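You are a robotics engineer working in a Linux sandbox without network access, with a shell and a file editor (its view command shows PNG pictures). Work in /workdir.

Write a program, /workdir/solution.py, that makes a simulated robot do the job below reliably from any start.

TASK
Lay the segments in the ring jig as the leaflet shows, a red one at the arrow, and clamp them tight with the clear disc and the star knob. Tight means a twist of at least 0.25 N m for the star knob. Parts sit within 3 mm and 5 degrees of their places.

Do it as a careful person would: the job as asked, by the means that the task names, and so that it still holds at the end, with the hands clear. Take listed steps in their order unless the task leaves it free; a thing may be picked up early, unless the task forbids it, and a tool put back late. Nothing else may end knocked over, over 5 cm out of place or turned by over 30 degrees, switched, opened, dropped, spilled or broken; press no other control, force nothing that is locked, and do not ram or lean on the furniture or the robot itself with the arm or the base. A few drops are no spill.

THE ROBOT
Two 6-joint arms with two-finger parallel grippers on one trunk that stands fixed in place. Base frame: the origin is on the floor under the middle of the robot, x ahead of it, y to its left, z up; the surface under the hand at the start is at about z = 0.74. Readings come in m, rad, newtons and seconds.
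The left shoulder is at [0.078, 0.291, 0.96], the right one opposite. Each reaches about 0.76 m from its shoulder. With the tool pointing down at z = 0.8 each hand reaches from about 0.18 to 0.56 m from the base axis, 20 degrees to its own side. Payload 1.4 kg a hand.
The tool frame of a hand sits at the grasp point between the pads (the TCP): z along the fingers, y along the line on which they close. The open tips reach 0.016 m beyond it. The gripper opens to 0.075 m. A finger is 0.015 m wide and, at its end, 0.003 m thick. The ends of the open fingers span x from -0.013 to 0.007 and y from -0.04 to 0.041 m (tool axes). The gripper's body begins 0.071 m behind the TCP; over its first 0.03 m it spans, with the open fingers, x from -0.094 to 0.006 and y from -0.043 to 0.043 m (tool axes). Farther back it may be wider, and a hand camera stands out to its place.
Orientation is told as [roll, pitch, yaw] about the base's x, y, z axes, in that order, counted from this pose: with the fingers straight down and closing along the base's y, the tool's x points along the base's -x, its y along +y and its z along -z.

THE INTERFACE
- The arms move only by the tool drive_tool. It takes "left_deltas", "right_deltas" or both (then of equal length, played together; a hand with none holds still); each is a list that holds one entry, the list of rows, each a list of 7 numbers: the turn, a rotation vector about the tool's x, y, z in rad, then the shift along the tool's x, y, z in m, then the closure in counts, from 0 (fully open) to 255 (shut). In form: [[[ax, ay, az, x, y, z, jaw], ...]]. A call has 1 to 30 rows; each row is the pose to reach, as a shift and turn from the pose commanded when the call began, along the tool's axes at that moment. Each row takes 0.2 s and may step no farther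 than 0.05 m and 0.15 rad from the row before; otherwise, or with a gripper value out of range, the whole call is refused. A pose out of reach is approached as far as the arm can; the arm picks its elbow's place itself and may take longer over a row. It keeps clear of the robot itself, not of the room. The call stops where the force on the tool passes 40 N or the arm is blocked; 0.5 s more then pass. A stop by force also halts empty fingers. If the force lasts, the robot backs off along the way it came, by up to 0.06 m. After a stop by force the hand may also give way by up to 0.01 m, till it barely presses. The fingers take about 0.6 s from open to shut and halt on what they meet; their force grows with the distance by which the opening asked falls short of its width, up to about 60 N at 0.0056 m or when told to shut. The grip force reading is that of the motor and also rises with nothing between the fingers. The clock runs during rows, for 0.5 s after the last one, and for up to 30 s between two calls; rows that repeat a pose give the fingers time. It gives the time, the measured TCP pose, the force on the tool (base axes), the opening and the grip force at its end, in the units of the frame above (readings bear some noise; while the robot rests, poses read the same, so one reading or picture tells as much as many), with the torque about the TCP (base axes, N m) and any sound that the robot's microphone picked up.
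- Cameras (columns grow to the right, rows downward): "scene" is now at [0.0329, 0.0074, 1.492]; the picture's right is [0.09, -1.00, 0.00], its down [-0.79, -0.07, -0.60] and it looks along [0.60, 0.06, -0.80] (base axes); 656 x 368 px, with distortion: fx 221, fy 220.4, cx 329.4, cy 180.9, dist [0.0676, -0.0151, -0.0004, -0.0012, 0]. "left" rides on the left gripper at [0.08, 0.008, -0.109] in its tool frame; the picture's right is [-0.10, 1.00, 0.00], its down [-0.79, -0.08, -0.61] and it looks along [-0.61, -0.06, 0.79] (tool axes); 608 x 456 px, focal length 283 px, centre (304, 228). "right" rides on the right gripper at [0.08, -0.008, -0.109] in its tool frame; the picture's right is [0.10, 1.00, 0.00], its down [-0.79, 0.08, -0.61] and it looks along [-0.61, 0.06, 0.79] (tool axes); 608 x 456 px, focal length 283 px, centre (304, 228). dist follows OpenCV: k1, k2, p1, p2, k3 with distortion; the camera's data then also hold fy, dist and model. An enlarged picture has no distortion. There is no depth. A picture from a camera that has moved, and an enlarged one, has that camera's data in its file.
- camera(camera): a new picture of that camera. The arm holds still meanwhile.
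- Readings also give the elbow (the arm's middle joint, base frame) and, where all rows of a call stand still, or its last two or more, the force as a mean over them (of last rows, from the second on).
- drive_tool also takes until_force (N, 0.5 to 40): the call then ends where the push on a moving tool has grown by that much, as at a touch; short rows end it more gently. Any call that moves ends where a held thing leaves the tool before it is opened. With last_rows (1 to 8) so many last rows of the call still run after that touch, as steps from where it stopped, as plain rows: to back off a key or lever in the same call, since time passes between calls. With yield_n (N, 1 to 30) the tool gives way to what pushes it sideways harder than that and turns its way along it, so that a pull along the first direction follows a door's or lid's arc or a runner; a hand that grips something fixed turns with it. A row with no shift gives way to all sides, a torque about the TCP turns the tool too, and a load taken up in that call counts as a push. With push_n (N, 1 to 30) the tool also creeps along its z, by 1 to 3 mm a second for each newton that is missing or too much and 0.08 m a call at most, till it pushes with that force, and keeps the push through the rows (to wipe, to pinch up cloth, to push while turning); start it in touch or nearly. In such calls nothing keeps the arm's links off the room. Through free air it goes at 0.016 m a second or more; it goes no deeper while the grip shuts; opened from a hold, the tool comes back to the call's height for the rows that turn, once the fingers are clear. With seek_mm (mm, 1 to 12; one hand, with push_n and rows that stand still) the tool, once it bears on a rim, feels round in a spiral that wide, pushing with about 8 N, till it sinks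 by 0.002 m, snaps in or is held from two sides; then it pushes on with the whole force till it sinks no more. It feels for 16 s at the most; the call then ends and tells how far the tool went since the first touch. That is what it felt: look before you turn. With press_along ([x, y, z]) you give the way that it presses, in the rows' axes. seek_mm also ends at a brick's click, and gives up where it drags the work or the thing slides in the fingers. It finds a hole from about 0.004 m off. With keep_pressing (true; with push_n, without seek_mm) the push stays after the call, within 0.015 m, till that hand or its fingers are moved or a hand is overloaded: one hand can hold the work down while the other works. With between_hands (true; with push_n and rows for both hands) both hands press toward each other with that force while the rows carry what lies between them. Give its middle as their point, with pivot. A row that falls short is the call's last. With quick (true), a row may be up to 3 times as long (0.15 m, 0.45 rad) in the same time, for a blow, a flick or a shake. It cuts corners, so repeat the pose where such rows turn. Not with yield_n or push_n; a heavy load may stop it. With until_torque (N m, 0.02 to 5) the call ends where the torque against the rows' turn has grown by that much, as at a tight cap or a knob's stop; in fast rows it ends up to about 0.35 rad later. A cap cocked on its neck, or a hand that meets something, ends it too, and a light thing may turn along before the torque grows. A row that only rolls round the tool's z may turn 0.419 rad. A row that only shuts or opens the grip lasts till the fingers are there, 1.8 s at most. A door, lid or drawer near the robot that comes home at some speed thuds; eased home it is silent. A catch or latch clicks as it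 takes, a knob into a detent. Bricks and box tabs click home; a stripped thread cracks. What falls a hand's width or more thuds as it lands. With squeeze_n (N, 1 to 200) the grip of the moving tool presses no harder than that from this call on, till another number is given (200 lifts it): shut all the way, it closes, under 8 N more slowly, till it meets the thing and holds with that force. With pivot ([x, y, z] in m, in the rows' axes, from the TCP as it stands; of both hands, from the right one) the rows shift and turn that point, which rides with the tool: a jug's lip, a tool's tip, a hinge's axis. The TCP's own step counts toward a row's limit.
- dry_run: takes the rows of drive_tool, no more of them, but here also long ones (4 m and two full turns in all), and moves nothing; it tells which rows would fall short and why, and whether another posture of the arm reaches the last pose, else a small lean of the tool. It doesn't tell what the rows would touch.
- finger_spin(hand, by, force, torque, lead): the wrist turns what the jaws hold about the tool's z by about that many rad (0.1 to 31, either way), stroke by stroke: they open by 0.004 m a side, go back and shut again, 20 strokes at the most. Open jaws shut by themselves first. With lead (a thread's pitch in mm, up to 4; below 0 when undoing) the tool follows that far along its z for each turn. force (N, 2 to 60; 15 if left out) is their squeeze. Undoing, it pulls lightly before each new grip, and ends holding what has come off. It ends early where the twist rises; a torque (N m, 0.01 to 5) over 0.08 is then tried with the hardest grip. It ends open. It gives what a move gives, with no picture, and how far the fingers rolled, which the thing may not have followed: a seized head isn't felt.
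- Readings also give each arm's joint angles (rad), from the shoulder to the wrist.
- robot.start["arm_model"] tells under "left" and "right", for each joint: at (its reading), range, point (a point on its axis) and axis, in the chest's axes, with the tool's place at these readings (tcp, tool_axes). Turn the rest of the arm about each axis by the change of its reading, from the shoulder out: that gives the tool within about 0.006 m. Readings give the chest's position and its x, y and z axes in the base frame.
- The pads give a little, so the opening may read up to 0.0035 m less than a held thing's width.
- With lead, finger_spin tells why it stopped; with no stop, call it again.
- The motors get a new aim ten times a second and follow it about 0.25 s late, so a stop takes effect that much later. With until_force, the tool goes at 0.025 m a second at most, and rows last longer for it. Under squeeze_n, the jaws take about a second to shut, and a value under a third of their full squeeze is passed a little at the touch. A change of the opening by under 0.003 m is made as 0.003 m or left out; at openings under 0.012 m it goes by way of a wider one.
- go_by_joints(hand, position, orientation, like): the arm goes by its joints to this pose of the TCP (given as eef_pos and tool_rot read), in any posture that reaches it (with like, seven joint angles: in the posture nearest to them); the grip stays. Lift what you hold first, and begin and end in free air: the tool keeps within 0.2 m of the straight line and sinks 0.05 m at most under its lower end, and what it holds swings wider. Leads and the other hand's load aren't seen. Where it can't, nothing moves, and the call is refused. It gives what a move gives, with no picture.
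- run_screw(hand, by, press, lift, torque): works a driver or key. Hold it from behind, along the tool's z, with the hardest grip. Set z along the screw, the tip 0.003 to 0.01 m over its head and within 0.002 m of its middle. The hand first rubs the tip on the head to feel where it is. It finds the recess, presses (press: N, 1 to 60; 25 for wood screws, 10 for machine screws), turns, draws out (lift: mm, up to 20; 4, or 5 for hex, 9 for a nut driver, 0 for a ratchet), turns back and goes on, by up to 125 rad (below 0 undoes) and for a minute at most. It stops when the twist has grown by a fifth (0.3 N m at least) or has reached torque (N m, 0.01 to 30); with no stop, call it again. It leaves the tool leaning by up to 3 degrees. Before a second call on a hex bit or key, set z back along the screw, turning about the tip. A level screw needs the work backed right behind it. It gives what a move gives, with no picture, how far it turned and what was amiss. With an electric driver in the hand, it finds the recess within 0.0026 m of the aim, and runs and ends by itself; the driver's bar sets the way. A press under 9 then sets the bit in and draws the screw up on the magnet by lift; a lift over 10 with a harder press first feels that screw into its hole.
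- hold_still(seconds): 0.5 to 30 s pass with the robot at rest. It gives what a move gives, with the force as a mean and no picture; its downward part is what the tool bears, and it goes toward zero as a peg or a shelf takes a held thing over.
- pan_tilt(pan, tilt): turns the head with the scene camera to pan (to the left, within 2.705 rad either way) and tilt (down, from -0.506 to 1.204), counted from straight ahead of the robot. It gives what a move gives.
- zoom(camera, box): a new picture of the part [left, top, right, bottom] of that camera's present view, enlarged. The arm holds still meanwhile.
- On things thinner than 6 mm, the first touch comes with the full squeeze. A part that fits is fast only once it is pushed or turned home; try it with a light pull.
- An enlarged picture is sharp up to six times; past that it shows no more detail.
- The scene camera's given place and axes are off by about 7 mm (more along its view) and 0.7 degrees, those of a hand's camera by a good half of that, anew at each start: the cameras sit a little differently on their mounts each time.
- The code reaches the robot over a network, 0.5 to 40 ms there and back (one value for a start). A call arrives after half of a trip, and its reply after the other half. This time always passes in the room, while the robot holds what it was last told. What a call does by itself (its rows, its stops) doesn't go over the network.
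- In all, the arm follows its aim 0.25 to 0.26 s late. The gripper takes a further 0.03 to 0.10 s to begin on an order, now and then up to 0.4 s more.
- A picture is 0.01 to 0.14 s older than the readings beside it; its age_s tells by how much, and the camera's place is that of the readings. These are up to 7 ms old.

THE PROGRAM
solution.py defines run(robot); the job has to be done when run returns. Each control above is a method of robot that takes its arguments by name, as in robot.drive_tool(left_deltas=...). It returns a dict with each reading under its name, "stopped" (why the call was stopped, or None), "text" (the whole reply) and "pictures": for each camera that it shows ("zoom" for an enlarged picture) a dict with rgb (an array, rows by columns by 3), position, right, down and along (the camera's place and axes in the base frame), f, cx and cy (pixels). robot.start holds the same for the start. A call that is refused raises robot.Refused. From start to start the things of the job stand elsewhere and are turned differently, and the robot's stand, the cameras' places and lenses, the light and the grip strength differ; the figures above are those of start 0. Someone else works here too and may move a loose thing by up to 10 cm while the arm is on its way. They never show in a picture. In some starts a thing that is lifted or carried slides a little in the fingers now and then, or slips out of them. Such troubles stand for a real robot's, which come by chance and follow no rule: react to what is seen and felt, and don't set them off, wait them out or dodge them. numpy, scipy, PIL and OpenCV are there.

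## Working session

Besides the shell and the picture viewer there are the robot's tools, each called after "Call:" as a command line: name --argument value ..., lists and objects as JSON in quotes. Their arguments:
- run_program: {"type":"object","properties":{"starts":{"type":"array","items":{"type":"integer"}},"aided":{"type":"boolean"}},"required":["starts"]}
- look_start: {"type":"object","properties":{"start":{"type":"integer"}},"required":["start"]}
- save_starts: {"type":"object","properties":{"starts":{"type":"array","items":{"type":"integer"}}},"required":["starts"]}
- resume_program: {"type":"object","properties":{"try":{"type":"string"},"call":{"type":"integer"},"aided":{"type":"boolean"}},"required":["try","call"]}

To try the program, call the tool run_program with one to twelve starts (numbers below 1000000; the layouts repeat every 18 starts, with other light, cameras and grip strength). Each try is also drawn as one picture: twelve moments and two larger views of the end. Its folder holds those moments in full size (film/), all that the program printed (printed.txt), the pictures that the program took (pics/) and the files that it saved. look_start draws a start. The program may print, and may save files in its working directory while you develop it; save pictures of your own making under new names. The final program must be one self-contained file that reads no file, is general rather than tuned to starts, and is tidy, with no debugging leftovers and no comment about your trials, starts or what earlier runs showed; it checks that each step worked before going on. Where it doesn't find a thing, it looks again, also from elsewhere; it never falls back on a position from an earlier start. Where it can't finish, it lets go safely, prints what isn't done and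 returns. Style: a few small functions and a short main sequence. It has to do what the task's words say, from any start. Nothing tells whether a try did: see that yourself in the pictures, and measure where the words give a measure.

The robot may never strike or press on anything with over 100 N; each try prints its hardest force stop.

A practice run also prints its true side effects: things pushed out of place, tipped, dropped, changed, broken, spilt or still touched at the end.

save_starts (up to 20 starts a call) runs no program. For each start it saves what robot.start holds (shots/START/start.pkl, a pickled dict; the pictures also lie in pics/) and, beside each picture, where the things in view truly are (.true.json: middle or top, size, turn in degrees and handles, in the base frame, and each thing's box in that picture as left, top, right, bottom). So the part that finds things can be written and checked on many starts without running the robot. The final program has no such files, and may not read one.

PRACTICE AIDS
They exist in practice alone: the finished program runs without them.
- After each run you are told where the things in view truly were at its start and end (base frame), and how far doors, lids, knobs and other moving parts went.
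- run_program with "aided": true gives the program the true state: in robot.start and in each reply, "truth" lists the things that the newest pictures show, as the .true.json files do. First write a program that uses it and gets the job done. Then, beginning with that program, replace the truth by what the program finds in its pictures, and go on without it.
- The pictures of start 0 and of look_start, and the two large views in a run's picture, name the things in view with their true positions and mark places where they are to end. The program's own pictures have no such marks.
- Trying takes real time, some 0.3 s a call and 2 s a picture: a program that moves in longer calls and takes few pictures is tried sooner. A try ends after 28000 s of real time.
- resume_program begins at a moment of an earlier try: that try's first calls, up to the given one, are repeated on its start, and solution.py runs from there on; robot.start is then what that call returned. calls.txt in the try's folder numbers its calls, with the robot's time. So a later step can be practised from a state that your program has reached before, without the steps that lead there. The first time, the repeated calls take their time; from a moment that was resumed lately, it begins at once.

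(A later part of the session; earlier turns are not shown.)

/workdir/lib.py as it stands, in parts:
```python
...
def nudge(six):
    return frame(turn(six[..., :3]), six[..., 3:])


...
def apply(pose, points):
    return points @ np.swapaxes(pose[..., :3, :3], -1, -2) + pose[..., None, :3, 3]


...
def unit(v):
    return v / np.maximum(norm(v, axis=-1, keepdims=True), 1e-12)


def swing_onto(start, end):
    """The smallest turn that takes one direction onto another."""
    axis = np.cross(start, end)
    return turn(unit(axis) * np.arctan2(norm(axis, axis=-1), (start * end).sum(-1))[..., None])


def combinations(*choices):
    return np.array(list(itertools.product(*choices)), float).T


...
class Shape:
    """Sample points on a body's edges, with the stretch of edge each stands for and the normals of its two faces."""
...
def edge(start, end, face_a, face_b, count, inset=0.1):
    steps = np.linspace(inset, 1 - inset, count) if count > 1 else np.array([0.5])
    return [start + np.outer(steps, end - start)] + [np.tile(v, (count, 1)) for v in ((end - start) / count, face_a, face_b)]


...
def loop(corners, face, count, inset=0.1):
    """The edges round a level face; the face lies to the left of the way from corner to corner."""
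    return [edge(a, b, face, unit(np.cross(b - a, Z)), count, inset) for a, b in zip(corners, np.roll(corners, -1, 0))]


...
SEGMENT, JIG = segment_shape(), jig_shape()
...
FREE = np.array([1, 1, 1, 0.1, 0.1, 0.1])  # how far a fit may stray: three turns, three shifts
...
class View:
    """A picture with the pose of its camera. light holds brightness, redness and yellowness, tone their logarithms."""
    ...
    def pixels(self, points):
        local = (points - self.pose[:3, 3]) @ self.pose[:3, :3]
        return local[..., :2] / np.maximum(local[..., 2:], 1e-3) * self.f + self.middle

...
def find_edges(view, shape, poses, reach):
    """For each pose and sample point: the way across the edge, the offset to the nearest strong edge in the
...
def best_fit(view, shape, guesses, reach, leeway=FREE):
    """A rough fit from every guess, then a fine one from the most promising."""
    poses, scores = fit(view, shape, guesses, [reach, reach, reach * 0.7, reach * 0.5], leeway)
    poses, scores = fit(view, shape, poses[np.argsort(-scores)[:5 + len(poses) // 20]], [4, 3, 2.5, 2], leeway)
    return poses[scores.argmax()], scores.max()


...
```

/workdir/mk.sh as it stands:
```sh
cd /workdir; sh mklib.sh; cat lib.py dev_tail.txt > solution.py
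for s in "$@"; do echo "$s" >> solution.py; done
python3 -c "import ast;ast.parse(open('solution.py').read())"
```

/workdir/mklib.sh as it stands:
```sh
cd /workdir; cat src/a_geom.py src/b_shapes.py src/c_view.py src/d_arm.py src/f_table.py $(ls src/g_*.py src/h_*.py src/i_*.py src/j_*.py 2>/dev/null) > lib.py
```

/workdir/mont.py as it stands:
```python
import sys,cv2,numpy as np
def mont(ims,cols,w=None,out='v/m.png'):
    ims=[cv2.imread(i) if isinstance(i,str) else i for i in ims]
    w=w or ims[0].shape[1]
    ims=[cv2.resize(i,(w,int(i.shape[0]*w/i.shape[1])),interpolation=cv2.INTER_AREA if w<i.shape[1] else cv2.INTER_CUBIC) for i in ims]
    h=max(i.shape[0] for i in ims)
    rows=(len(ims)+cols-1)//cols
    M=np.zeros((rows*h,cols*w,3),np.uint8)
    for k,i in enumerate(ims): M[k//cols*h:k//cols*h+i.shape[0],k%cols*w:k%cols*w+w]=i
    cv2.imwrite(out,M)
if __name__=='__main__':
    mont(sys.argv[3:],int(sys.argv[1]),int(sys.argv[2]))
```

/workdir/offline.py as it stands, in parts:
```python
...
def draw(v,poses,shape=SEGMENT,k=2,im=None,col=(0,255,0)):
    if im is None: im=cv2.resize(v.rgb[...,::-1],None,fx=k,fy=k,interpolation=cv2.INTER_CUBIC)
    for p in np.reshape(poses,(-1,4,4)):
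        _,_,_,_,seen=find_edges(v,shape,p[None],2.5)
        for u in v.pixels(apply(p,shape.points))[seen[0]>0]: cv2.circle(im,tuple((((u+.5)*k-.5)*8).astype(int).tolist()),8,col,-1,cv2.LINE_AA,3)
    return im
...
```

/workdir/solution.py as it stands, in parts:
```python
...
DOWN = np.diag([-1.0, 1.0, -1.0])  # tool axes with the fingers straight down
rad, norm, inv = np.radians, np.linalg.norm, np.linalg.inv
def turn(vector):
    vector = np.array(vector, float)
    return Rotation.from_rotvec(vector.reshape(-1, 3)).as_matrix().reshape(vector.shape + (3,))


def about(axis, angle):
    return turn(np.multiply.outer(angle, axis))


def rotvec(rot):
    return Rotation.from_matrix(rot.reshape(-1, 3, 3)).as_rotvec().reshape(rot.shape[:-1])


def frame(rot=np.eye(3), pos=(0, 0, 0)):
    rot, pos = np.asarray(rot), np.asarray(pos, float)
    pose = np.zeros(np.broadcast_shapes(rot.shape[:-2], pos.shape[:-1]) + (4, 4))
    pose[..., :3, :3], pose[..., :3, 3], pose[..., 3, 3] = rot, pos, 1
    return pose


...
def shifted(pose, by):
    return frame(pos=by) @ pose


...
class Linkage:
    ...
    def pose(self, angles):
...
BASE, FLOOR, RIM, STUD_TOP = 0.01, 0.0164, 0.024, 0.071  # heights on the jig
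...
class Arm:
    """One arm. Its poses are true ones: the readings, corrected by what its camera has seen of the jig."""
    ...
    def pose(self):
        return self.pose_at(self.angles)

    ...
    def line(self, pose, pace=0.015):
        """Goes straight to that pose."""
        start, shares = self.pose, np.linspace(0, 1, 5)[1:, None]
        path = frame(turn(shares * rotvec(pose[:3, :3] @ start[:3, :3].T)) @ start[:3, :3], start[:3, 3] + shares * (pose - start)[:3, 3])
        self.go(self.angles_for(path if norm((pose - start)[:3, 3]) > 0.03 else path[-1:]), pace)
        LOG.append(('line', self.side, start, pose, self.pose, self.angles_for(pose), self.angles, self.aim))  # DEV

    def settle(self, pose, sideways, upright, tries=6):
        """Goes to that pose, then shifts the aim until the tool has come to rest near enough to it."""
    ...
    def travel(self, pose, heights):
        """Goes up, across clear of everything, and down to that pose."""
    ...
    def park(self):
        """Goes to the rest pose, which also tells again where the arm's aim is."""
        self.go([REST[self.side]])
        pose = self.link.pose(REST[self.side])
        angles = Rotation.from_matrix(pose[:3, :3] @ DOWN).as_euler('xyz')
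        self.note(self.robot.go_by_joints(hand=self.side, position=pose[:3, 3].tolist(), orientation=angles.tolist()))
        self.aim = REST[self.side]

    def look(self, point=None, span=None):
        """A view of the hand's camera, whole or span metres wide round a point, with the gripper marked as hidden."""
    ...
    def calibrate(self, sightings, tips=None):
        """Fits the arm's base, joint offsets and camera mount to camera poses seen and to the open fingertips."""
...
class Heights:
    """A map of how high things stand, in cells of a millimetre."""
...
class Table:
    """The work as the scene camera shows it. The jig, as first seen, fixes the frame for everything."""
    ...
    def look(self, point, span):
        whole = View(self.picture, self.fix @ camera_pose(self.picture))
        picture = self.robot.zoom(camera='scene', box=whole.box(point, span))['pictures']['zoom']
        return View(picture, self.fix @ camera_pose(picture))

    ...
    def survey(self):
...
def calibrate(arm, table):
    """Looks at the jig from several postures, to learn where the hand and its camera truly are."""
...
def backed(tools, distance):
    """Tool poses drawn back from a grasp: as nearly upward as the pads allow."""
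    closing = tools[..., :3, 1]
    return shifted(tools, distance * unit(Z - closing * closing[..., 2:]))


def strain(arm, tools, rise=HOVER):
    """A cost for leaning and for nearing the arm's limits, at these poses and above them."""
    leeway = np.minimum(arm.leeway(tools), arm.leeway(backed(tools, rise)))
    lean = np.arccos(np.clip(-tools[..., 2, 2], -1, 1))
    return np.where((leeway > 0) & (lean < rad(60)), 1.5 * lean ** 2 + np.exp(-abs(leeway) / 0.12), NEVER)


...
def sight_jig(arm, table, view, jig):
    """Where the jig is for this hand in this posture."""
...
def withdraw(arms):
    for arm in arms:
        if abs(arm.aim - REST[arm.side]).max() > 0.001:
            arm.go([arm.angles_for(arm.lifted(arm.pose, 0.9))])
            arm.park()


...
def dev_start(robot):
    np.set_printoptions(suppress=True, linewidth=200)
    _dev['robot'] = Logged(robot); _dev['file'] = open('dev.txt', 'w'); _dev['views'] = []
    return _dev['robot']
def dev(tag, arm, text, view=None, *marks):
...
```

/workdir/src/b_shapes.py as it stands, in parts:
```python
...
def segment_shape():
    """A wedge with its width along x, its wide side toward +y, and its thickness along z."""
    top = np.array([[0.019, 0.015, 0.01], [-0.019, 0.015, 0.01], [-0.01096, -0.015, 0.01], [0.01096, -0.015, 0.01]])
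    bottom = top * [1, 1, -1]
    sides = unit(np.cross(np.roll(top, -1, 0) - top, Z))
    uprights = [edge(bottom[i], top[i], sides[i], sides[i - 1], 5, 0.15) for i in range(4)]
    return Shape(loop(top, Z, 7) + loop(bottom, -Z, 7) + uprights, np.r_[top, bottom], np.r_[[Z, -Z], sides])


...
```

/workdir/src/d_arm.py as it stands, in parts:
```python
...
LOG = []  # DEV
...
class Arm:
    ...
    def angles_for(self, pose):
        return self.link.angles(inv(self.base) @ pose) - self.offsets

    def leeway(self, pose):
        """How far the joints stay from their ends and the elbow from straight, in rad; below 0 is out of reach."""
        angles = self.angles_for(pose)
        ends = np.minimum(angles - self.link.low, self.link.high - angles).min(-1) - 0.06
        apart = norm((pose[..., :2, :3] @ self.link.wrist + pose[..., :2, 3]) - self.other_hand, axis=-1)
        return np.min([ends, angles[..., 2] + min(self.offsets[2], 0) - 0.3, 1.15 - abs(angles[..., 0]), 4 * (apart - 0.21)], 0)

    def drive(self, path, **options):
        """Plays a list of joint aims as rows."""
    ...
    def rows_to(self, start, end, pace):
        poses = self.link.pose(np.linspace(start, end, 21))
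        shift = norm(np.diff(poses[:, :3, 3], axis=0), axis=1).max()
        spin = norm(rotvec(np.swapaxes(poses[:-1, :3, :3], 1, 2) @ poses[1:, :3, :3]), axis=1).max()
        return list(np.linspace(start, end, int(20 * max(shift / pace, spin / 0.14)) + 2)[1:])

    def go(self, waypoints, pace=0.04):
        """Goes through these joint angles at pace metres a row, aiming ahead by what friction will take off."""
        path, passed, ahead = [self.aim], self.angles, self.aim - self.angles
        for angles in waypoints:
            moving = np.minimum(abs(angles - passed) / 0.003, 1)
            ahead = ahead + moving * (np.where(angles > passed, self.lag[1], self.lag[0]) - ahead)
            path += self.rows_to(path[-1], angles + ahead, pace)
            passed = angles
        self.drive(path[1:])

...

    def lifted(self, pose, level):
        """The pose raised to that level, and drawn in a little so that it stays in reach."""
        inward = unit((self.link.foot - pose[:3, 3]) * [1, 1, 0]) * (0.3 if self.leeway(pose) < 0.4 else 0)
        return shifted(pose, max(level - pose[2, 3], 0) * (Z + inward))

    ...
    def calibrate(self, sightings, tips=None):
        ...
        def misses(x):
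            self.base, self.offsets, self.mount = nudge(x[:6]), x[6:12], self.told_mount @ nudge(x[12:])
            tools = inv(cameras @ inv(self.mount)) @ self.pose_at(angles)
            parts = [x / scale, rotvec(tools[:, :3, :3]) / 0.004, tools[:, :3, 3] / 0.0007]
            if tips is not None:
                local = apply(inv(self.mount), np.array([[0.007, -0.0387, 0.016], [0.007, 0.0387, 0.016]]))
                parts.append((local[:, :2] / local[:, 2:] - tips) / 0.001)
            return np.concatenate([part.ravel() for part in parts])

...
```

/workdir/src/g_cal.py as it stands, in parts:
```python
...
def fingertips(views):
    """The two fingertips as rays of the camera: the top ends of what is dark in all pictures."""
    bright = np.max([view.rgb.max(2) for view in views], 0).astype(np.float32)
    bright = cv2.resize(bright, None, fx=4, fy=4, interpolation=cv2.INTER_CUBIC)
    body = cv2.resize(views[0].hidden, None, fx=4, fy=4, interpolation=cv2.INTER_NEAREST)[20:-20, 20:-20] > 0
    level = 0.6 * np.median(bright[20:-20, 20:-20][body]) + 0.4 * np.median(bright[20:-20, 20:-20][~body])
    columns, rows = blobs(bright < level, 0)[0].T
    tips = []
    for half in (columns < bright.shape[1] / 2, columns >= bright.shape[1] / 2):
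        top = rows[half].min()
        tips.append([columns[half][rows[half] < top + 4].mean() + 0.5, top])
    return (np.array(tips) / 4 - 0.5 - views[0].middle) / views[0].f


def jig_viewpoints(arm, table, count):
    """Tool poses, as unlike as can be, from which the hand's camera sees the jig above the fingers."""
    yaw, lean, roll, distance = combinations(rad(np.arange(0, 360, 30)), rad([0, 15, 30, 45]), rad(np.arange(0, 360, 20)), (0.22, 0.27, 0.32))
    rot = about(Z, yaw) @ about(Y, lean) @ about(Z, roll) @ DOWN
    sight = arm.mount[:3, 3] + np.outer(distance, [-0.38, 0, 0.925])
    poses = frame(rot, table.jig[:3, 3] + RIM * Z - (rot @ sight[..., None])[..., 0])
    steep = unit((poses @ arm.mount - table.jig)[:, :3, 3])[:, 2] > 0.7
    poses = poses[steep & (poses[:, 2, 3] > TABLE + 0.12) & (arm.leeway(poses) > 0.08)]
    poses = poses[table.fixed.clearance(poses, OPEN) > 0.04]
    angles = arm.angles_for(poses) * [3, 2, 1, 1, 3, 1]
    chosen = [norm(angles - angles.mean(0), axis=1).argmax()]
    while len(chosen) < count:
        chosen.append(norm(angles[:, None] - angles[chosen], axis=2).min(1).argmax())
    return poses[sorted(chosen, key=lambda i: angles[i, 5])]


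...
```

```bash
cd /workdir && cat > exp_touch.txt <<'E'
def _run(robot):
    robot = dev_start(robot)
    arms = [Arm(robot, side) for side in ('left', 'right')]
    for arm in arms: arm.park()
    table = Table(robot); table.survey()
    for arm in arms:
        calibrate(arm, table)
        arm.opening = 0.036
        for pitch in (0, -20, 20):
            g = np.array([frame(about(Z, a) @ DOWN @ about(Y, rad(pitch)), 0 * Z) @ frame(pos=-0.016 * Z) for a in (0, np.pi)])
            tools = (shifted(table.pockets, (RIM - FLOOR - 0.01) * Z)[:, None] @ g).reshape(-1, 4, 4)
            tool = tools[strain(arm, tools, 0.03).argmin()]
            arm.travel(shifted(tool, 0.02 * Z), table.fixed)
            jig = sight_jig(arm, table, arm.look(arm.pose[:3, 3], 0.2), table.jig)
            tool = jig @ inv(table.jig) @ tool
            arm.settle(shifted(tool, 0.012 * Z), 0.001, 0.002)
            out = []
            for dz in (-0.002, -0.008):
                arm.line(shifted(tool, dz * Z), 0.005)
                jig = sight_jig(arm, table, arm.look(arm.pose[:3, 3], 0.2), jig)
                out.append(((inv(jig) @ arm.pose @ [0, 0, 0.016, 1])[2] - RIM) * 1e3)
            print(arm.side, pitch, np.round(out, 1), end=' | ')
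            arm.line(shifted(tool, 0.03 * Z))
        withdraw(arms)
    print([l.split('array(')[1] + l.split('array(')[-1][:30] for l in open('dev.txt') if 'calibrated' in l])
E
sh mk.sh; cat exp_touch.txt >> solution.py
```

```text
(no output)
```

Call:
run_program --starts '[7,25]'

```text
start 7: the program ran to its end; ended at 206 s after 182 calls; force stops 0; side effects: none; picture: runs/014_start7/film.png
truly, at the start (base frame, m): ring jig middle [0.48, -0.09, 0.775], turned -90.0 degrees; red wood segment middle [0.49, 0.138, 0.768], turned -96.0 degrees; pale wood segment middle [0.424, 0.266, 0.768], turned -86.0 degrees; dark wood segment middle [0.556, 0.202, 0.768], turned -90.0 degrees; pale wood segment middle [0.424, 0.074, 0.768], turned -83.0 degrees; red wood segment middle [0.424, 0.202, 0.768], turned -93.0 degrees; pale wood segment middle [0.556, 0.138, 0.768], turned -96.0 degrees; dark wood segment middle [0.49, 0.266, 0.768], turned -86.0 degrees; pale wood segment middle [0.49, 0.074, 0.768], turned -90.0 degrees; red wood segment middle [0.57, 0.06, 0.768], turned 83.0 degrees; pale wood segment middle [0.49, 0.202, 0.768], turned -93.0 degrees; dark wood segment middle [0.424, 0.138, 0.768], turned -96.0 degrees; pale wood segment middle [0.556, 0.266, 0.768], turned -86.0 degrees; press disc middle [0.432, -0.445, 0.769], turned -122.0 degrees; star knob middle [0.401, -0.292, 0.769], turned -117.0 degrees; segment board middle [0.49, 0.17, 0.749], turned -90.0 degrees
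truly, at the end (base frame, m): ring jig middle [0.48, -0.09, 0.775], turned -90.0 degrees; red wood segment middle [0.49, 0.138, 0.768], turned -96.0 degrees; pale wood segment middle [0.424, 0.266, 0.768], turned -86.0 degrees; dark wood segment middle [0.556, 0.202, 0.768], turned -90.0 degrees; pale wood segment middle [0.424, 0.074, 0.768], turned -83.0 degrees; red wood segment middle [0.424, 0.202, 0.768], turned -93.0 degrees; pale wood segment middle [0.556, 0.138, 0.768], turned -96.0 degrees; dark wood segment middle [0.49, 0.266, 0.768], turned -86.0 degrees; pale wood segment middle [0.49, 0.074, 0.768], turned -90.0 degrees; red wood segment middle [0.57, 0.06, 0.768], turned 83.0 degrees; pale wood segment middle [0.49, 0.202, 0.768], turned -93.0 degrees; dark wood segment middle [0.424, 0.138, 0.768], turned -96.0 degrees; pale wood segment middle [0.556, 0.266, 0.768], turned -86.0 degrees; press disc middle [0.432, -0.445, 0.769], turned -122.0 degrees; star knob middle [0.401, -0.292, 0.769], turned -117.0 degrees; segment board middle [0.49, 0.17, 0.749], turned -90.0 degrees
left 0 [2.4 2.4] | left -20 [4.3 4.4] | left 20 [4.9 4.9] | right 0 [2.6 2.6] | right -20 [4.6 4.6] | right 20 [5. 5.] | ['[ 1.2, -0.5, -1.5,  0.5]), [ 0.0857,  0.0068, -0.1057])] ', '[ 1.4,  0.2, -0.7, -0.6]), [ 0.0801, -0.0113, -0.1088])] ']

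start 25: the program ran to its end; ended at 210 s after 188 calls; force stops 0; side effects: none; picture: runs/014_start25/film.png
truly, at the start (base frame, m): ring jig middle [0.48, -0.09, 0.775], turned -90.0 degrees; red wood segment middle [0.49, 0.138, 0.768], turned -96.0 degrees; pale wood segment middle [0.424, 0.266, 0.768], turned -86.0 degrees; dark wood segment middle [0.556, 0.202, 0.768], turned -90.0 degrees; pale wood segment middle [0.424, 0.074, 0.768], turned -83.0 degrees; red wood segment middle [0.424, 0.202, 0.768], turned -93.0 degrees; pale wood segment middle [0.556, 0.138, 0.768], turned -96.0 degrees; dark wood segment middle [0.49, 0.266, 0.768], turned -86.0 degrees; pale wood segment middle [0.49, 0.074, 0.768], turned -90.0 degrees; red wood segment middle [0.57, 0.06, 0.768], turned 83.0 degrees; pale wood segment middle [0.49, 0.202, 0.768], turned -93.0 degrees; dark wood segment middle [0.424, 0.138, 0.768], turned -96.0 degrees; pale wood segment middle [0.556, 0.266, 0.768], turned -86.0 degrees; press disc middle [0.432, -0.445, 0.769], turned -122.0 degrees; star knob middle [0.401, -0.292, 0.769], turned -117.0 degrees; segment board middle [0.49, 0.17, 0.749], turned -90.0 degrees
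truly, at the end (base frame, m): ring jig middle [0.48, -0.09, 0.775], turned -90.0 degrees; red wood segment middle [0.49, 0.138, 0.768], turned -96.0 degrees; pale wood segment middle [0.424, 0.266, 0.768], turned -86.0 degrees; dark wood segment middle [0.556, 0.202, 0.768], turned -90.0 degrees; pale wood segment middle [0.424, 0.074, 0.768], turned -83.0 degrees; red wood segment middle [0.424, 0.202, 0.768], turned -93.0 degrees; pale wood segment middle [0.556, 0.138, 0.768], turned -96.0 degrees; dark wood segment middle [0.49, 0.266, 0.768], turned -86.0 degrees; pale wood segment middle [0.49, 0.074, 0.768], turned -90.0 degrees; red wood segment middle [0.57, 0.06, 0.768], turned 83.0 degrees; pale wood segment middle [0.49, 0.202, 0.768], turned -93.0 degrees; dark wood segment middle [0.424, 0.138, 0.768], turned -96.0 degrees; pale wood segment middle [0.556, 0.266, 0.768], turned -86.0 degrees; press disc middle [0.432, -0.445, 0.769], turned -122.0 degrees; star knob middle [0.401, -0.292, 0.769], turned -117.0 degrees; segment board middle [0.49, 0.17, 0.749], turned -90.0 degrees
left 0 [2.4 2.3] | left -20 [4.5 4.5] | left 20 [4.7 4.7] | right 0 [3.7 3.7] | right -20 [5.3 5.2] | right 20 [6.3 6.4] | ['[ 0.8, -0.4, -0.9,  0. ]), [ 0.0759,  0.0055, -0.1065])] ', '[  1.9,  -0.5, -31. ,   1.1]), [ 0.075 , -0.0084, -0.1016])] ']
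```

```bash
cd /workdir && python3 - <<'E'
p='/workdir/src/d_arm.py'; s=open(p).read()
old=s[s.index("    def go(self, waypoints"):s.index("    def lifted(self")]
new='''    def go(self, waypoints, pace=0.04, free=True):
        """Goes through these joint angles at pace metres a row, aiming ahead by what friction will take off.
        How much that is, each joint learns from where it comes to rest in free air."""
        path, passed, ahead, run = [self.aim], self.angles, self.aim - self.angles, np.zeros(6)
        for angles in waypoints:
            step = angles - passed
            moving = np.minimum(abs(step) / 0.003, 1)
            ahead = ahead + moving * (np.where(step > 0, self.lag[1], self.lag[0]) - ahead)
            path += self.rows_to(path[-1], angles + ahead, pace)
            passed, run = angles, np.where((moving == 1) & (step * run < 0), step, run + step)
        self.drive(path[1:])
        learning = 0.4 * free * np.array([run < -0.008, run > 0.008])
        self.lag += learning * np.clip(self.aim - self.angles - self.lag, -0.01, 0.01)

    def line(self, pose, pace=0.015, free=True):
        """Goes straight to that pose."""
        start, shares = self.pose, np.linspace(0, 1, 5)[1:, None]
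        path = frame(turn(shares * rotvec(pose[:3, :3] @ start[:3, :3].T)) @ start[:3, :3], start[:3, 3] + shares * (pose - start)[:3, 3])
        self.go(self.angles_for(path if norm((pose - start)[:3, 3]) > 0.03 else path[-1:]), pace, free)
        LOG.append(('line', self.side, start, pose, self.pose, self.angles_for(pose), self.angles, self.aim))  # DEV

    def settle(self, pose, tolerance, back=0.015, tries=5, pace=0.01, wiggle=1):
        """Comes down on that pose with all joints sliding, over again till it rests near enough to it."""
        goal, above = self.angles_for(np.array([pose, backed(pose, back)]))
        run_up = above - wiggle * np.where(abs(goal - above) < 0.015, np.copysign(0.012, goal - above), 0)
        for _ in range(tries):
            start = self.pose  # DEV
            self.go([run_up, above, goal], pace)
            LOG.append(('settle', self.side, start, pose, self.pose, goal, self.angles, self.aim))  # DEV
            if norm((self.pose - pose)[:3, 3] * [1, 1, 0.5]) < tolerance:
                return

'''
s=s.replace(old,new); open(p,'w').write(s)
E
cat > exp_settle.txt <<'E'
def _run(robot):
    robot = dev_start(robot)
    arms = [Arm(robot, side) for side in ('left', 'right')]
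    for arm in arms: arm.park()
    H = Heights()
    for arm in arms:
        sy = 1 if arm.side == 'left' else -1
        res = {}
        for x, y, yaw in ((.42, .05, 0), (.52, .1, 1.2), (.46, 0, -1.2), (.5, .2, 2.2)):
            pose = frame(about(Z, yaw) @ DOWN, [x, y * sy, 0.86])
            if arm.leeway(backed(pose, .03)) < 0.02: print('skip'); continue
            arm.travel(backed(pose, 0.02), H)
            for pace, wiggle in ((0.01, 1), (0.003, 1), (0.03, 1), (0.01, 0)):
                for k in range(4):
                    arm.settle(pose, 0, tries=1, pace=pace, wiggle=wiggle)
                    res.setdefault((pace, wiggle), []).append((arm.pose - pose)[:3, 3] * 1e3)
        for k, v in res.items():
            v = np.array(v); print(arm.side, k, np.sqrt((v ** 2).mean(0)).round(1), norm(v[:, :2], axis=1).round(1))
        print((arm.lag * 1e3).round(0))
        withdraw(arms)
E
sh mk.sh; cat exp_settle.txt >> solution.py
python3 - <<'E'
import pickle,cv2,numpy as np
d=pickle.load(open('/workdir/runs/014_start25/dev.pkl','rb'))
V=[v for v in d['views'] if 'cal' in v['name']]
b=[np.max([v['rgb'].max(2) for v in V[i:i+8]],0) for i in (0,8)]
cv2.imwrite('/workdir/v/m.png',cv2.resize(np.vstack(b)[:, 150:460][np.r_[180:330,636:786]],None,fx=4,fy=4,interpolation=cv2.INTER_CUBIC))
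E
```

```text
(no output)
```

View /workdir/v/m.png

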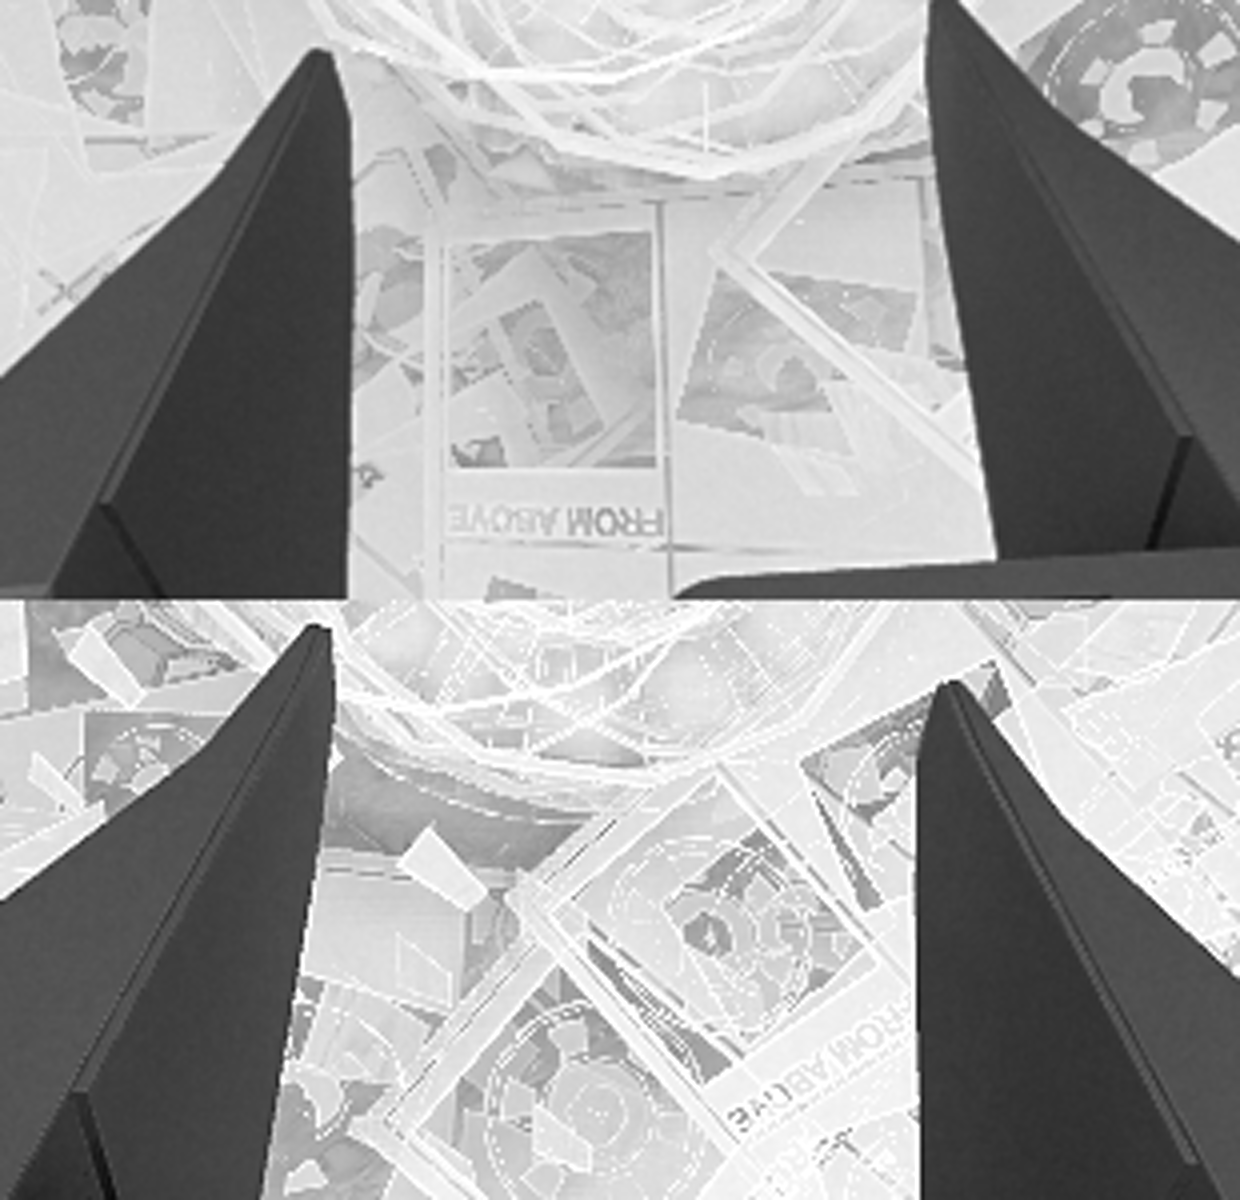

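Call:
run_program --starts '[25]'

```text
start 25: the program ran to its end; ended at 223 s after 82 calls; force stops 0; side effects: none; picture: runs/015_start25/film.png
truly, at the start (base frame, m): ring jig middle [0.48, -0.09, 0.775], turned -90.0 degrees; red wood segment middle [0.49, 0.138, 0.768], turned -96.0 degrees; pale wood segment middle [0.424, 0.266, 0.768], turned -86.0 degrees; dark wood segment middle [0.556, 0.202, 0.768], turned -90.0 degrees; pale wood segment middle [0.424, 0.074, 0.768], turned -83.0 degrees; red wood segment middle [0.424, 0.202, 0.768], turned -93.0 degrees; pale wood segment middle [0.556, 0.138, 0.768], turned -96.0 degrees; dark wood segment middle [0.49, 0.266, 0.768], turned -86.0 degrees; pale wood segment middle [0.49, 0.074, 0.768], turned -90.0 degrees; red wood segment middle [0.57, 0.06, 0.768], turned 83.0 degrees; pale wood segment middle [0.49, 0.202, 0.768], turned -93.0 degrees; dark wood segment middle [0.424, 0.138, 0.768], turned -96.0 degrees; pale wood segment middle [0.556, 0.266, 0.768], turned -86.0 degrees; press disc middle [0.432, -0.445, 0.769], turned -122.0 degrees; star knob middle [0.401, -0.292, 0.769], turned -117.0 degrees; segment board middle [0.49, 0.17, 0.749], turned -90.0 degrees
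truly, at the end (base frame, m): ring jig middle [0.48, -0.09, 0.775], turned -90.0 degrees; red wood segment middle [0.49, 0.138, 0.768], turned -96.0 degrees; pale wood segment middle [0.424, 0.266, 0.768], turned -86.0 degrees; dark wood segment middle [0.556, 0.202, 0.768], turned -90.0 degrees; pale wood segment middle [0.424, 0.074, 0.768], turned -83.0 degrees; red wood segment middle [0.424, 0.202, 0.768], turned -93.0 degrees; pale wood segment middle [0.556, 0.138, 0.768], turned -96.0 degrees; dark wood segment middle [0.49, 0.266, 0.768], turned -86.0 degrees; pale wood segment middle [0.49, 0.074, 0.768], turned -90.0 degrees; red wood segment middle [0.57, 0.06, 0.768], turned 83.0 degrees; pale wood segment middle [0.49, 0.202, 0.768], turned -93.0 degrees; dark wood segment middle [0.424, 0.138, 0.768], turned -96.0 degrees; pale wood segment middle [0.556, 0.266, 0.768], turned -86.0 degrees; press disc middle [0.432, -0.445, 0.769], turned -122.0 degrees; star knob middle [0.401, -0.292, 0.769], turned -117.0 degrees; segment board middle [0.49, 0.17, 0.749], turned -90.0 degrees
skip
skip
skip
left (0.01, 1) [0.8 1.  0.7] [1.8 1.5 0.6 0.8]
left (0.003, 1) [0.5 1.  1.5] [0.9 1.5 1.3 0.8]
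left (0.03, 1) [0.4 0.6 1.2] [0.9 0.8 0.6 0.3]
left (0.01, 0) [1.  0.6 1.3] [1.5 1.3 1.4 0.3]
[[ -4. -12. -14.  -2.  -4.  -7.]
 [  2.  18.  -2.   7.   5.   5.]]
skip
right (0.01, 1) [0.7 0.7 1.2] [0.9 1.  0.7 1.1 2.3 1.  0.8 0.5 0.5 0.6 0.3 0.9]
right (0.003, 1) [0.5 0.6 1. ] [1.  0.9 0.9 1.2 0.8 0.8 0.2 0.2 0.8 1.1 0.2 0.6]
right (0.03, 1) [0.9 0.6 1.8] [0.3 1.5 1.  0.9 1.4 0.5 1.1 0.2 2.1 0.6 0.9 0.8]
right (0.01, 0) [1.1 0.5 1.8] [1.1 1.2 0.6 0.5 2.2 0.9 1.2 1.4 1.1 1.9 0.9 0.6]
[[ -7. -17.  -9.  -4.  -8.  -9.]
 [  5.  15.   3.   6.   6.   5.]]
```

```bash
cd /workdir && cat > t24.py <<'E'
from lib import *
import pickle,sys
np.set_printoptions(precision=2,suppress=True,linewidth=190)
def load(run):
    out=[]
    for v in pickle.load(open(f'runs/{run}/dev.pkl','rb'))['views']:
        w=View({'rgb':v['rgb'],'f':v['f'],'cx':v['middle'][0]+.5,'cy':v['middle'][1]+.5},v['pose'])
        w.hidden=np.unpackbits(v['hidden']).reshape(w.hidden.shape); w.d=v; w.name=v['name']; out.append(w)
    return out
def shape(p):
    a,b,t=p
    top=np.array([[a,.015,t],[-a,.015,t],[-b,-.015,t],[b,-.015,t]]); bottom=top*[1,1,-1]
    sides = unit(np.cross(np.roll(top, -1, 0) - top, Z))
    up=[edge(bottom[i], top[i], sides[i], sides[i - 1], 9, 0.15) for i in range(4)]
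    return Shape(loop(top, Z, 14) + loop(bottom, -Z, 14) + up, np.r_[top, bottom], np.r_[[Z, -Z], sides])
if __name__=='__main__':
  for run in sys.argv[1:]:
    for v in load(run):
        if 'take' not in v.name: continue
        p0=np.array([.019,.01096,.01]); S=shape(p0); pose=v.d['marks'][0]
        pts,across,off,st,seen=find_edges(v,S,pose[None],3)
        target=(v.pixels(pts[0])*across[0]).sum(1)+off[0]; w=st[0]*(seen[0]>0)
        def res(x):
            return w*((v.pixels(apply(pose@nudge(x[:6]),shape(p0+x[6:]).points))*across[0]).sum(1)-target)
        r=least_squares(res,np.zeros(9),x_scale=[.01]*3+[.001]*6,loss='soft_l1',f_scale=.3)
        print(v.name,(p0+r.x[6:])*2e3,'shift',(pose[:3,:3]@r.x[3:6])*1e3,np.std(r.fun[w>0]), 'f',v.f)
E
python3 t24.py 012_start7 013_start7; python3 - <<'E'
import sys; sys.path.insert(0,'/workdir')
import os; os.chdir('/workdir')
from t24 import *
from offline import draw
V=load('013_start7'); ims=[]
for v in V:
    if v.name[:4] in('d019','d021','d023','d031','d035','d027'):
        p=v.d['marks'][0]; k=4
        im=draw(v,p,SEGMENT,k); u=v.pixels(p[:3,3])*k
        ims.append(cv2.getRectSubPix(im,(600,700),tuple(u.tolist())))
from mont import mont; mont(ims,3)
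E
```

```text
d017_take.jpg [37.25 21.37 19.77] shift [-0.07 -0.6   0.74] 0.1015277825464606 f 538.9
d019_take.jpg [37.37 21.37 20.42] shift [-0.27 -0.38  0.73] 0.08722553397478297 f 586.0
d017_take.jpg [37.14 21.34 19.85] shift [-0.07 -0.71  0.82] 0.10822083246509802 f 533.9
d025_take.jpg [36.68 20.88 20.29] shift [0.07 0.72 0.49] 0.1046511846763546 f 530.6
d027_take.jpg [37.02 21.31 20.59] shift [-0.37 -0.43  0.75] 0.08727416686716295 f 574.9
d035_take.jpg [38.02 21.58 20.17] shift [ 0.15  0.01 -0.11] 0.08989895444856007 f 548.6
```

View /workdir/v/m.png

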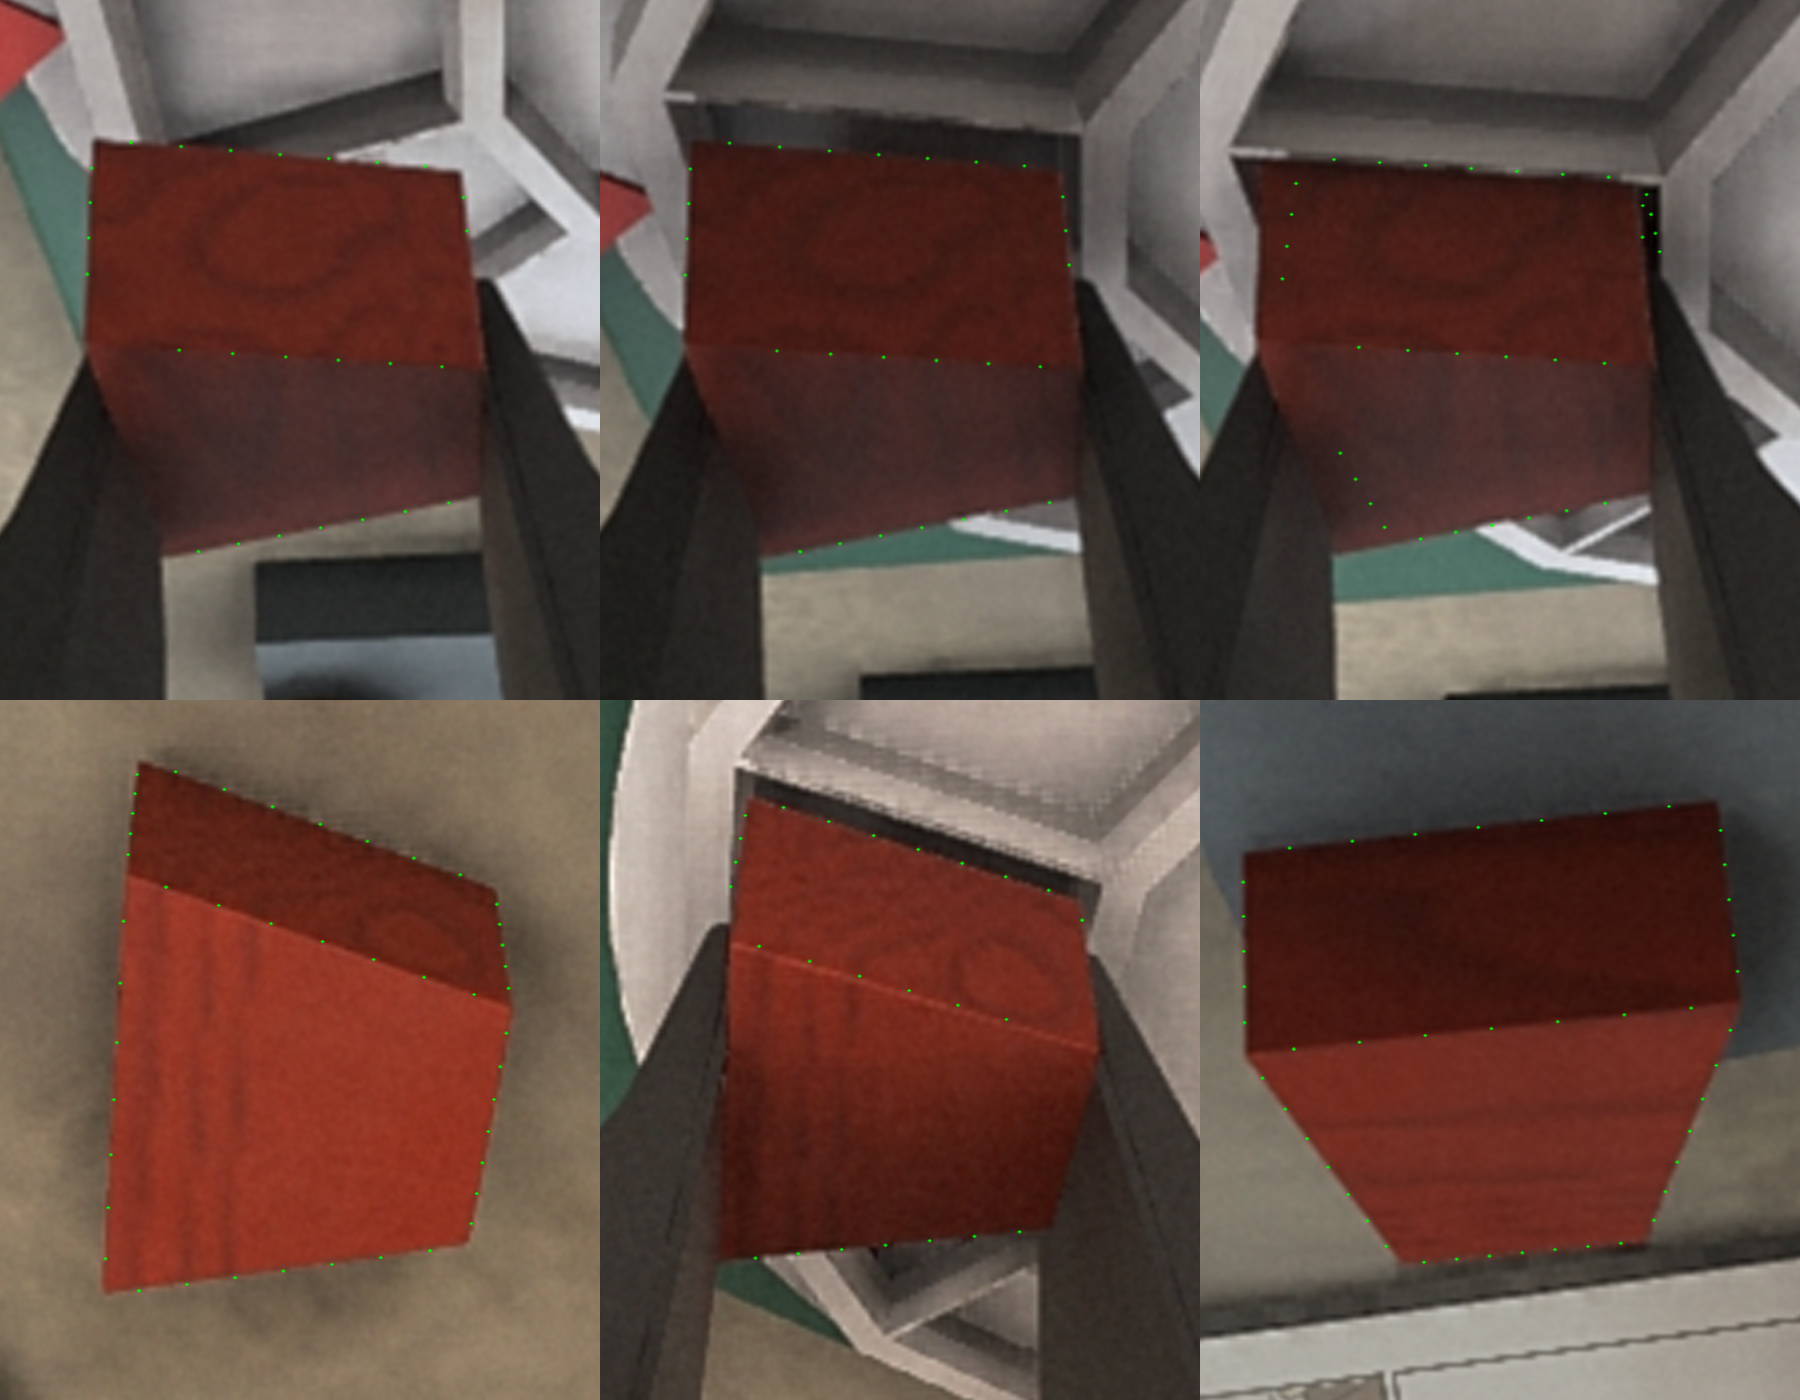

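```bash
cd /workdir && python3 - <<'E'
p='src/b_shapes.py'; s=open(p).read()
s=s.replace("[[0.019, 0.015, 0.01], [-0.019, 0.015, 0.01], [-0.01096, -0.015, 0.01], [0.01096, -0.015, 0.01]]","[[0.01875, 0.015, 0.01], [-0.01875, 0.015, 0.01], [-0.0107, -0.015, 0.01], [0.0107, -0.015, 0.01]]")
open(p,'w').write(s)
p='src/d_arm.py'; s=open(p).read()
s=s.replace("[[0.007, -0.0387, 0.016], [0.007, 0.0387, 0.016]]","[[0.007, -0.0387, 0.0135], [0.007, 0.0387, 0.0135]]")
open(p,'w').write(s)
p='src/g_cal.py'; s=open(p).read()
s=s.replace("level = 0.6 * np.median(bright[20:-20, 20:-20][body]) + 0.4 *","level = 0.7 * np.median(bright[20:-20, 20:-20][body]) + 0.3 *").replace("[-0.38, 0, 0.925]","[-0.45, 0, 0.89]")
open(p,'w').write(s)
E
sh mklib.sh; cat > t25.py <<'E'
from t24 import *
for run in sys.argv[1:]:
  V=load(run); E={k:[] for k in range(4)}
  for i,v in enumerate(V[:-1]):
    if 'hold' not in v.name or 'jig' not in V[i+1].name: continue
    tool=v.d['tool']; j=V[i+1].d['marks'][0]; p=v.d['marks'][0]
    ts=[t for t in v.d['truth'] if 'segment' in t['name'] and 'board' not in t['name']]
    t=min(ts,key=lambda t:norm(np.array(t['centre'])-p[:3,3])); true=(np.array(t['centre'])-[.48,-.09,.74])*[-1,-1,1]
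    if v.name.startswith('d023') and run[:3]=='013': p=tool@inv(V[i-2].d['tool'])@V[i-2].d['marks'][0]
    held=inv(tool)@p; v.pose=inv(tool)@v.pose
    out=[]
    for k in range(4):
        if k==2: v.hidden[3:-3,3:-3]=0
        pose=held; lee=FREE
        if k%2:
            c=pose[:3,abs(pose[1,:3]).argmax()]; pose=frame(swing_onto(c*np.sign(c[1]),Y)@pose[:3,:3],pose[:3,3]*[1,0,1]); lee=np.array([.005,1,.005,.1,.0003,.1])
        x, z, slew = combinations((-0.004, 0, 0.004), (-0.004, 0, 0.004), (-0.25, 0, 0.25))
        s,sc=best_fit(v,SEGMENT,frame(about(Y,slew)@pose[:3,:3],pose[:3,3]+np.c_[x,0*x,z]),8,lee)
        rel=inv(j)@tool@s; e=(rel[:3,3]-true)*1e3; E[k].append([*e,*(s[:3,3]*1e3),np.degrees(np.arccos(min(1,abs(rel[2,2]))))-t['tilt'],sc]); out.append(f'{e.round(1)} {sc:.2f}')
    if run[:3]=='013': print(v.name,*out)
  for k in E: print(k,np.mean(E[k],0),np.std(E[k],0))
E
python3 t25.py 012_start7 013_start7
```

```text
0 [-0.1  -0.45  0.31 -1.86 -0.31 10.86 -0.02  0.85] [0.23 0.6  0.66 0.57 0.12 0.68 0.91 0.01]
1 [-0.12 -0.52  0.21 -1.93 -0.33 10.95 -0.06  0.84] [0.28 0.48 0.46 0.44 0.15 0.49 0.63 0.01]
2 [-0.12 -0.61  0.09 -2.03 -0.33 11.07 -0.12  0.84] [0.23 0.3  0.25 0.22 0.06 0.2  0.62 0.01]
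3 [-0.11 -0.57  0.14 -1.98 -0.32 11.03 -0.12  0.83] [0.24 0.34 0.26 0.25 0.04 0.22 0.58 0.03]
d019_hold.jpg [-0.1  1.4  0. ] 0.85 [-0.1  1.2  0.2] 0.85 [-0.2  1.4  0.1] 0.80 [-0.1  1.1  0.2] 0.79
d021_hold.jpg [-0.1  1.  -0.3] 0.84 [ 0.1  0.7 -0.1] 0.84 [-0.   0.8 -0.2] 0.80 [ 0.   0.7 -0. ] 0.80
d023_hold.jpg [-1.6 10.7 -5.3] 0.65 [-0.1  8.2 -3.6] 0.68 [0.1 0.4 0.6] 0.63 [0.3 0.4 0.6] 0.63
d029_hold.jpg [-0.8 -0.8  0. ] 0.85 [-0.9 -0.9 -0.1] 0.84 [-0.8 -0.9 -0. ] 0.83 [-0.8 -0.9 -0.1] 0.83
d031_hold.jpg [-1.3 -1.3 -0.7] 0.83 [-1.1 -1.  -0.3] 0.80 [-1.  -0.9 -0. ] 0.81 [-1.  -0.9  0. ] 0.80
d033_hold.jpg [-0.   0.   0.5] 0.83 [-0.1 -0.2  0.1] 0.83 [-0.2 -0.1  0.2] 0.81 [-0.2 -0.2  0.1] 0.80
0 [-0.66  1.84 -0.95 -1.15  0.2  14.29  1.49  0.81] [0.64 4.07 1.96 2.65 0.87 3.67 1.79 0.07]
1 [-0.37  1.31 -0.62 -0.82 -0.08 13.79  0.71  0.81] [0.44 3.16 1.33 2.47 0.28 2.75 0.52 0.06]
2 [-0.35  0.1   0.1   0.1  -0.15 12.64  0.1   0.78] [0.41 0.85 0.23 2.61 0.1  0.71 0.71 0.07]
3 [-0.3   0.02  0.11  0.13 -0.21 12.6   0.22  0.77] [0.46 0.77 0.22 2.67 0.03 0.61 0.61 0.07]
```

```bash
cd /workdir && python3 - <<'E'
import pickle,cv2,numpy as np
from mont import mont
from lib import *
ims=[]
for s in (1,14,6,12):
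    d=pickle.load(open(f'runs/009_start{s}/data.pkl','rb'))
    for i,h in enumerate(d['hand']):
        t=h['truth']
        if 'segment' in t['name']: continue
        print(s,i,t,h['picture']['f'])
        ims.append(h['picture']['rgb'][...,::-1])
mont(ims[:6],3,608)
E
```

```text
Traceback (most recent call last):
  File "<stdin>", line 8, in <module>
TypeError: tuple indices must be integers or slices, not str
```

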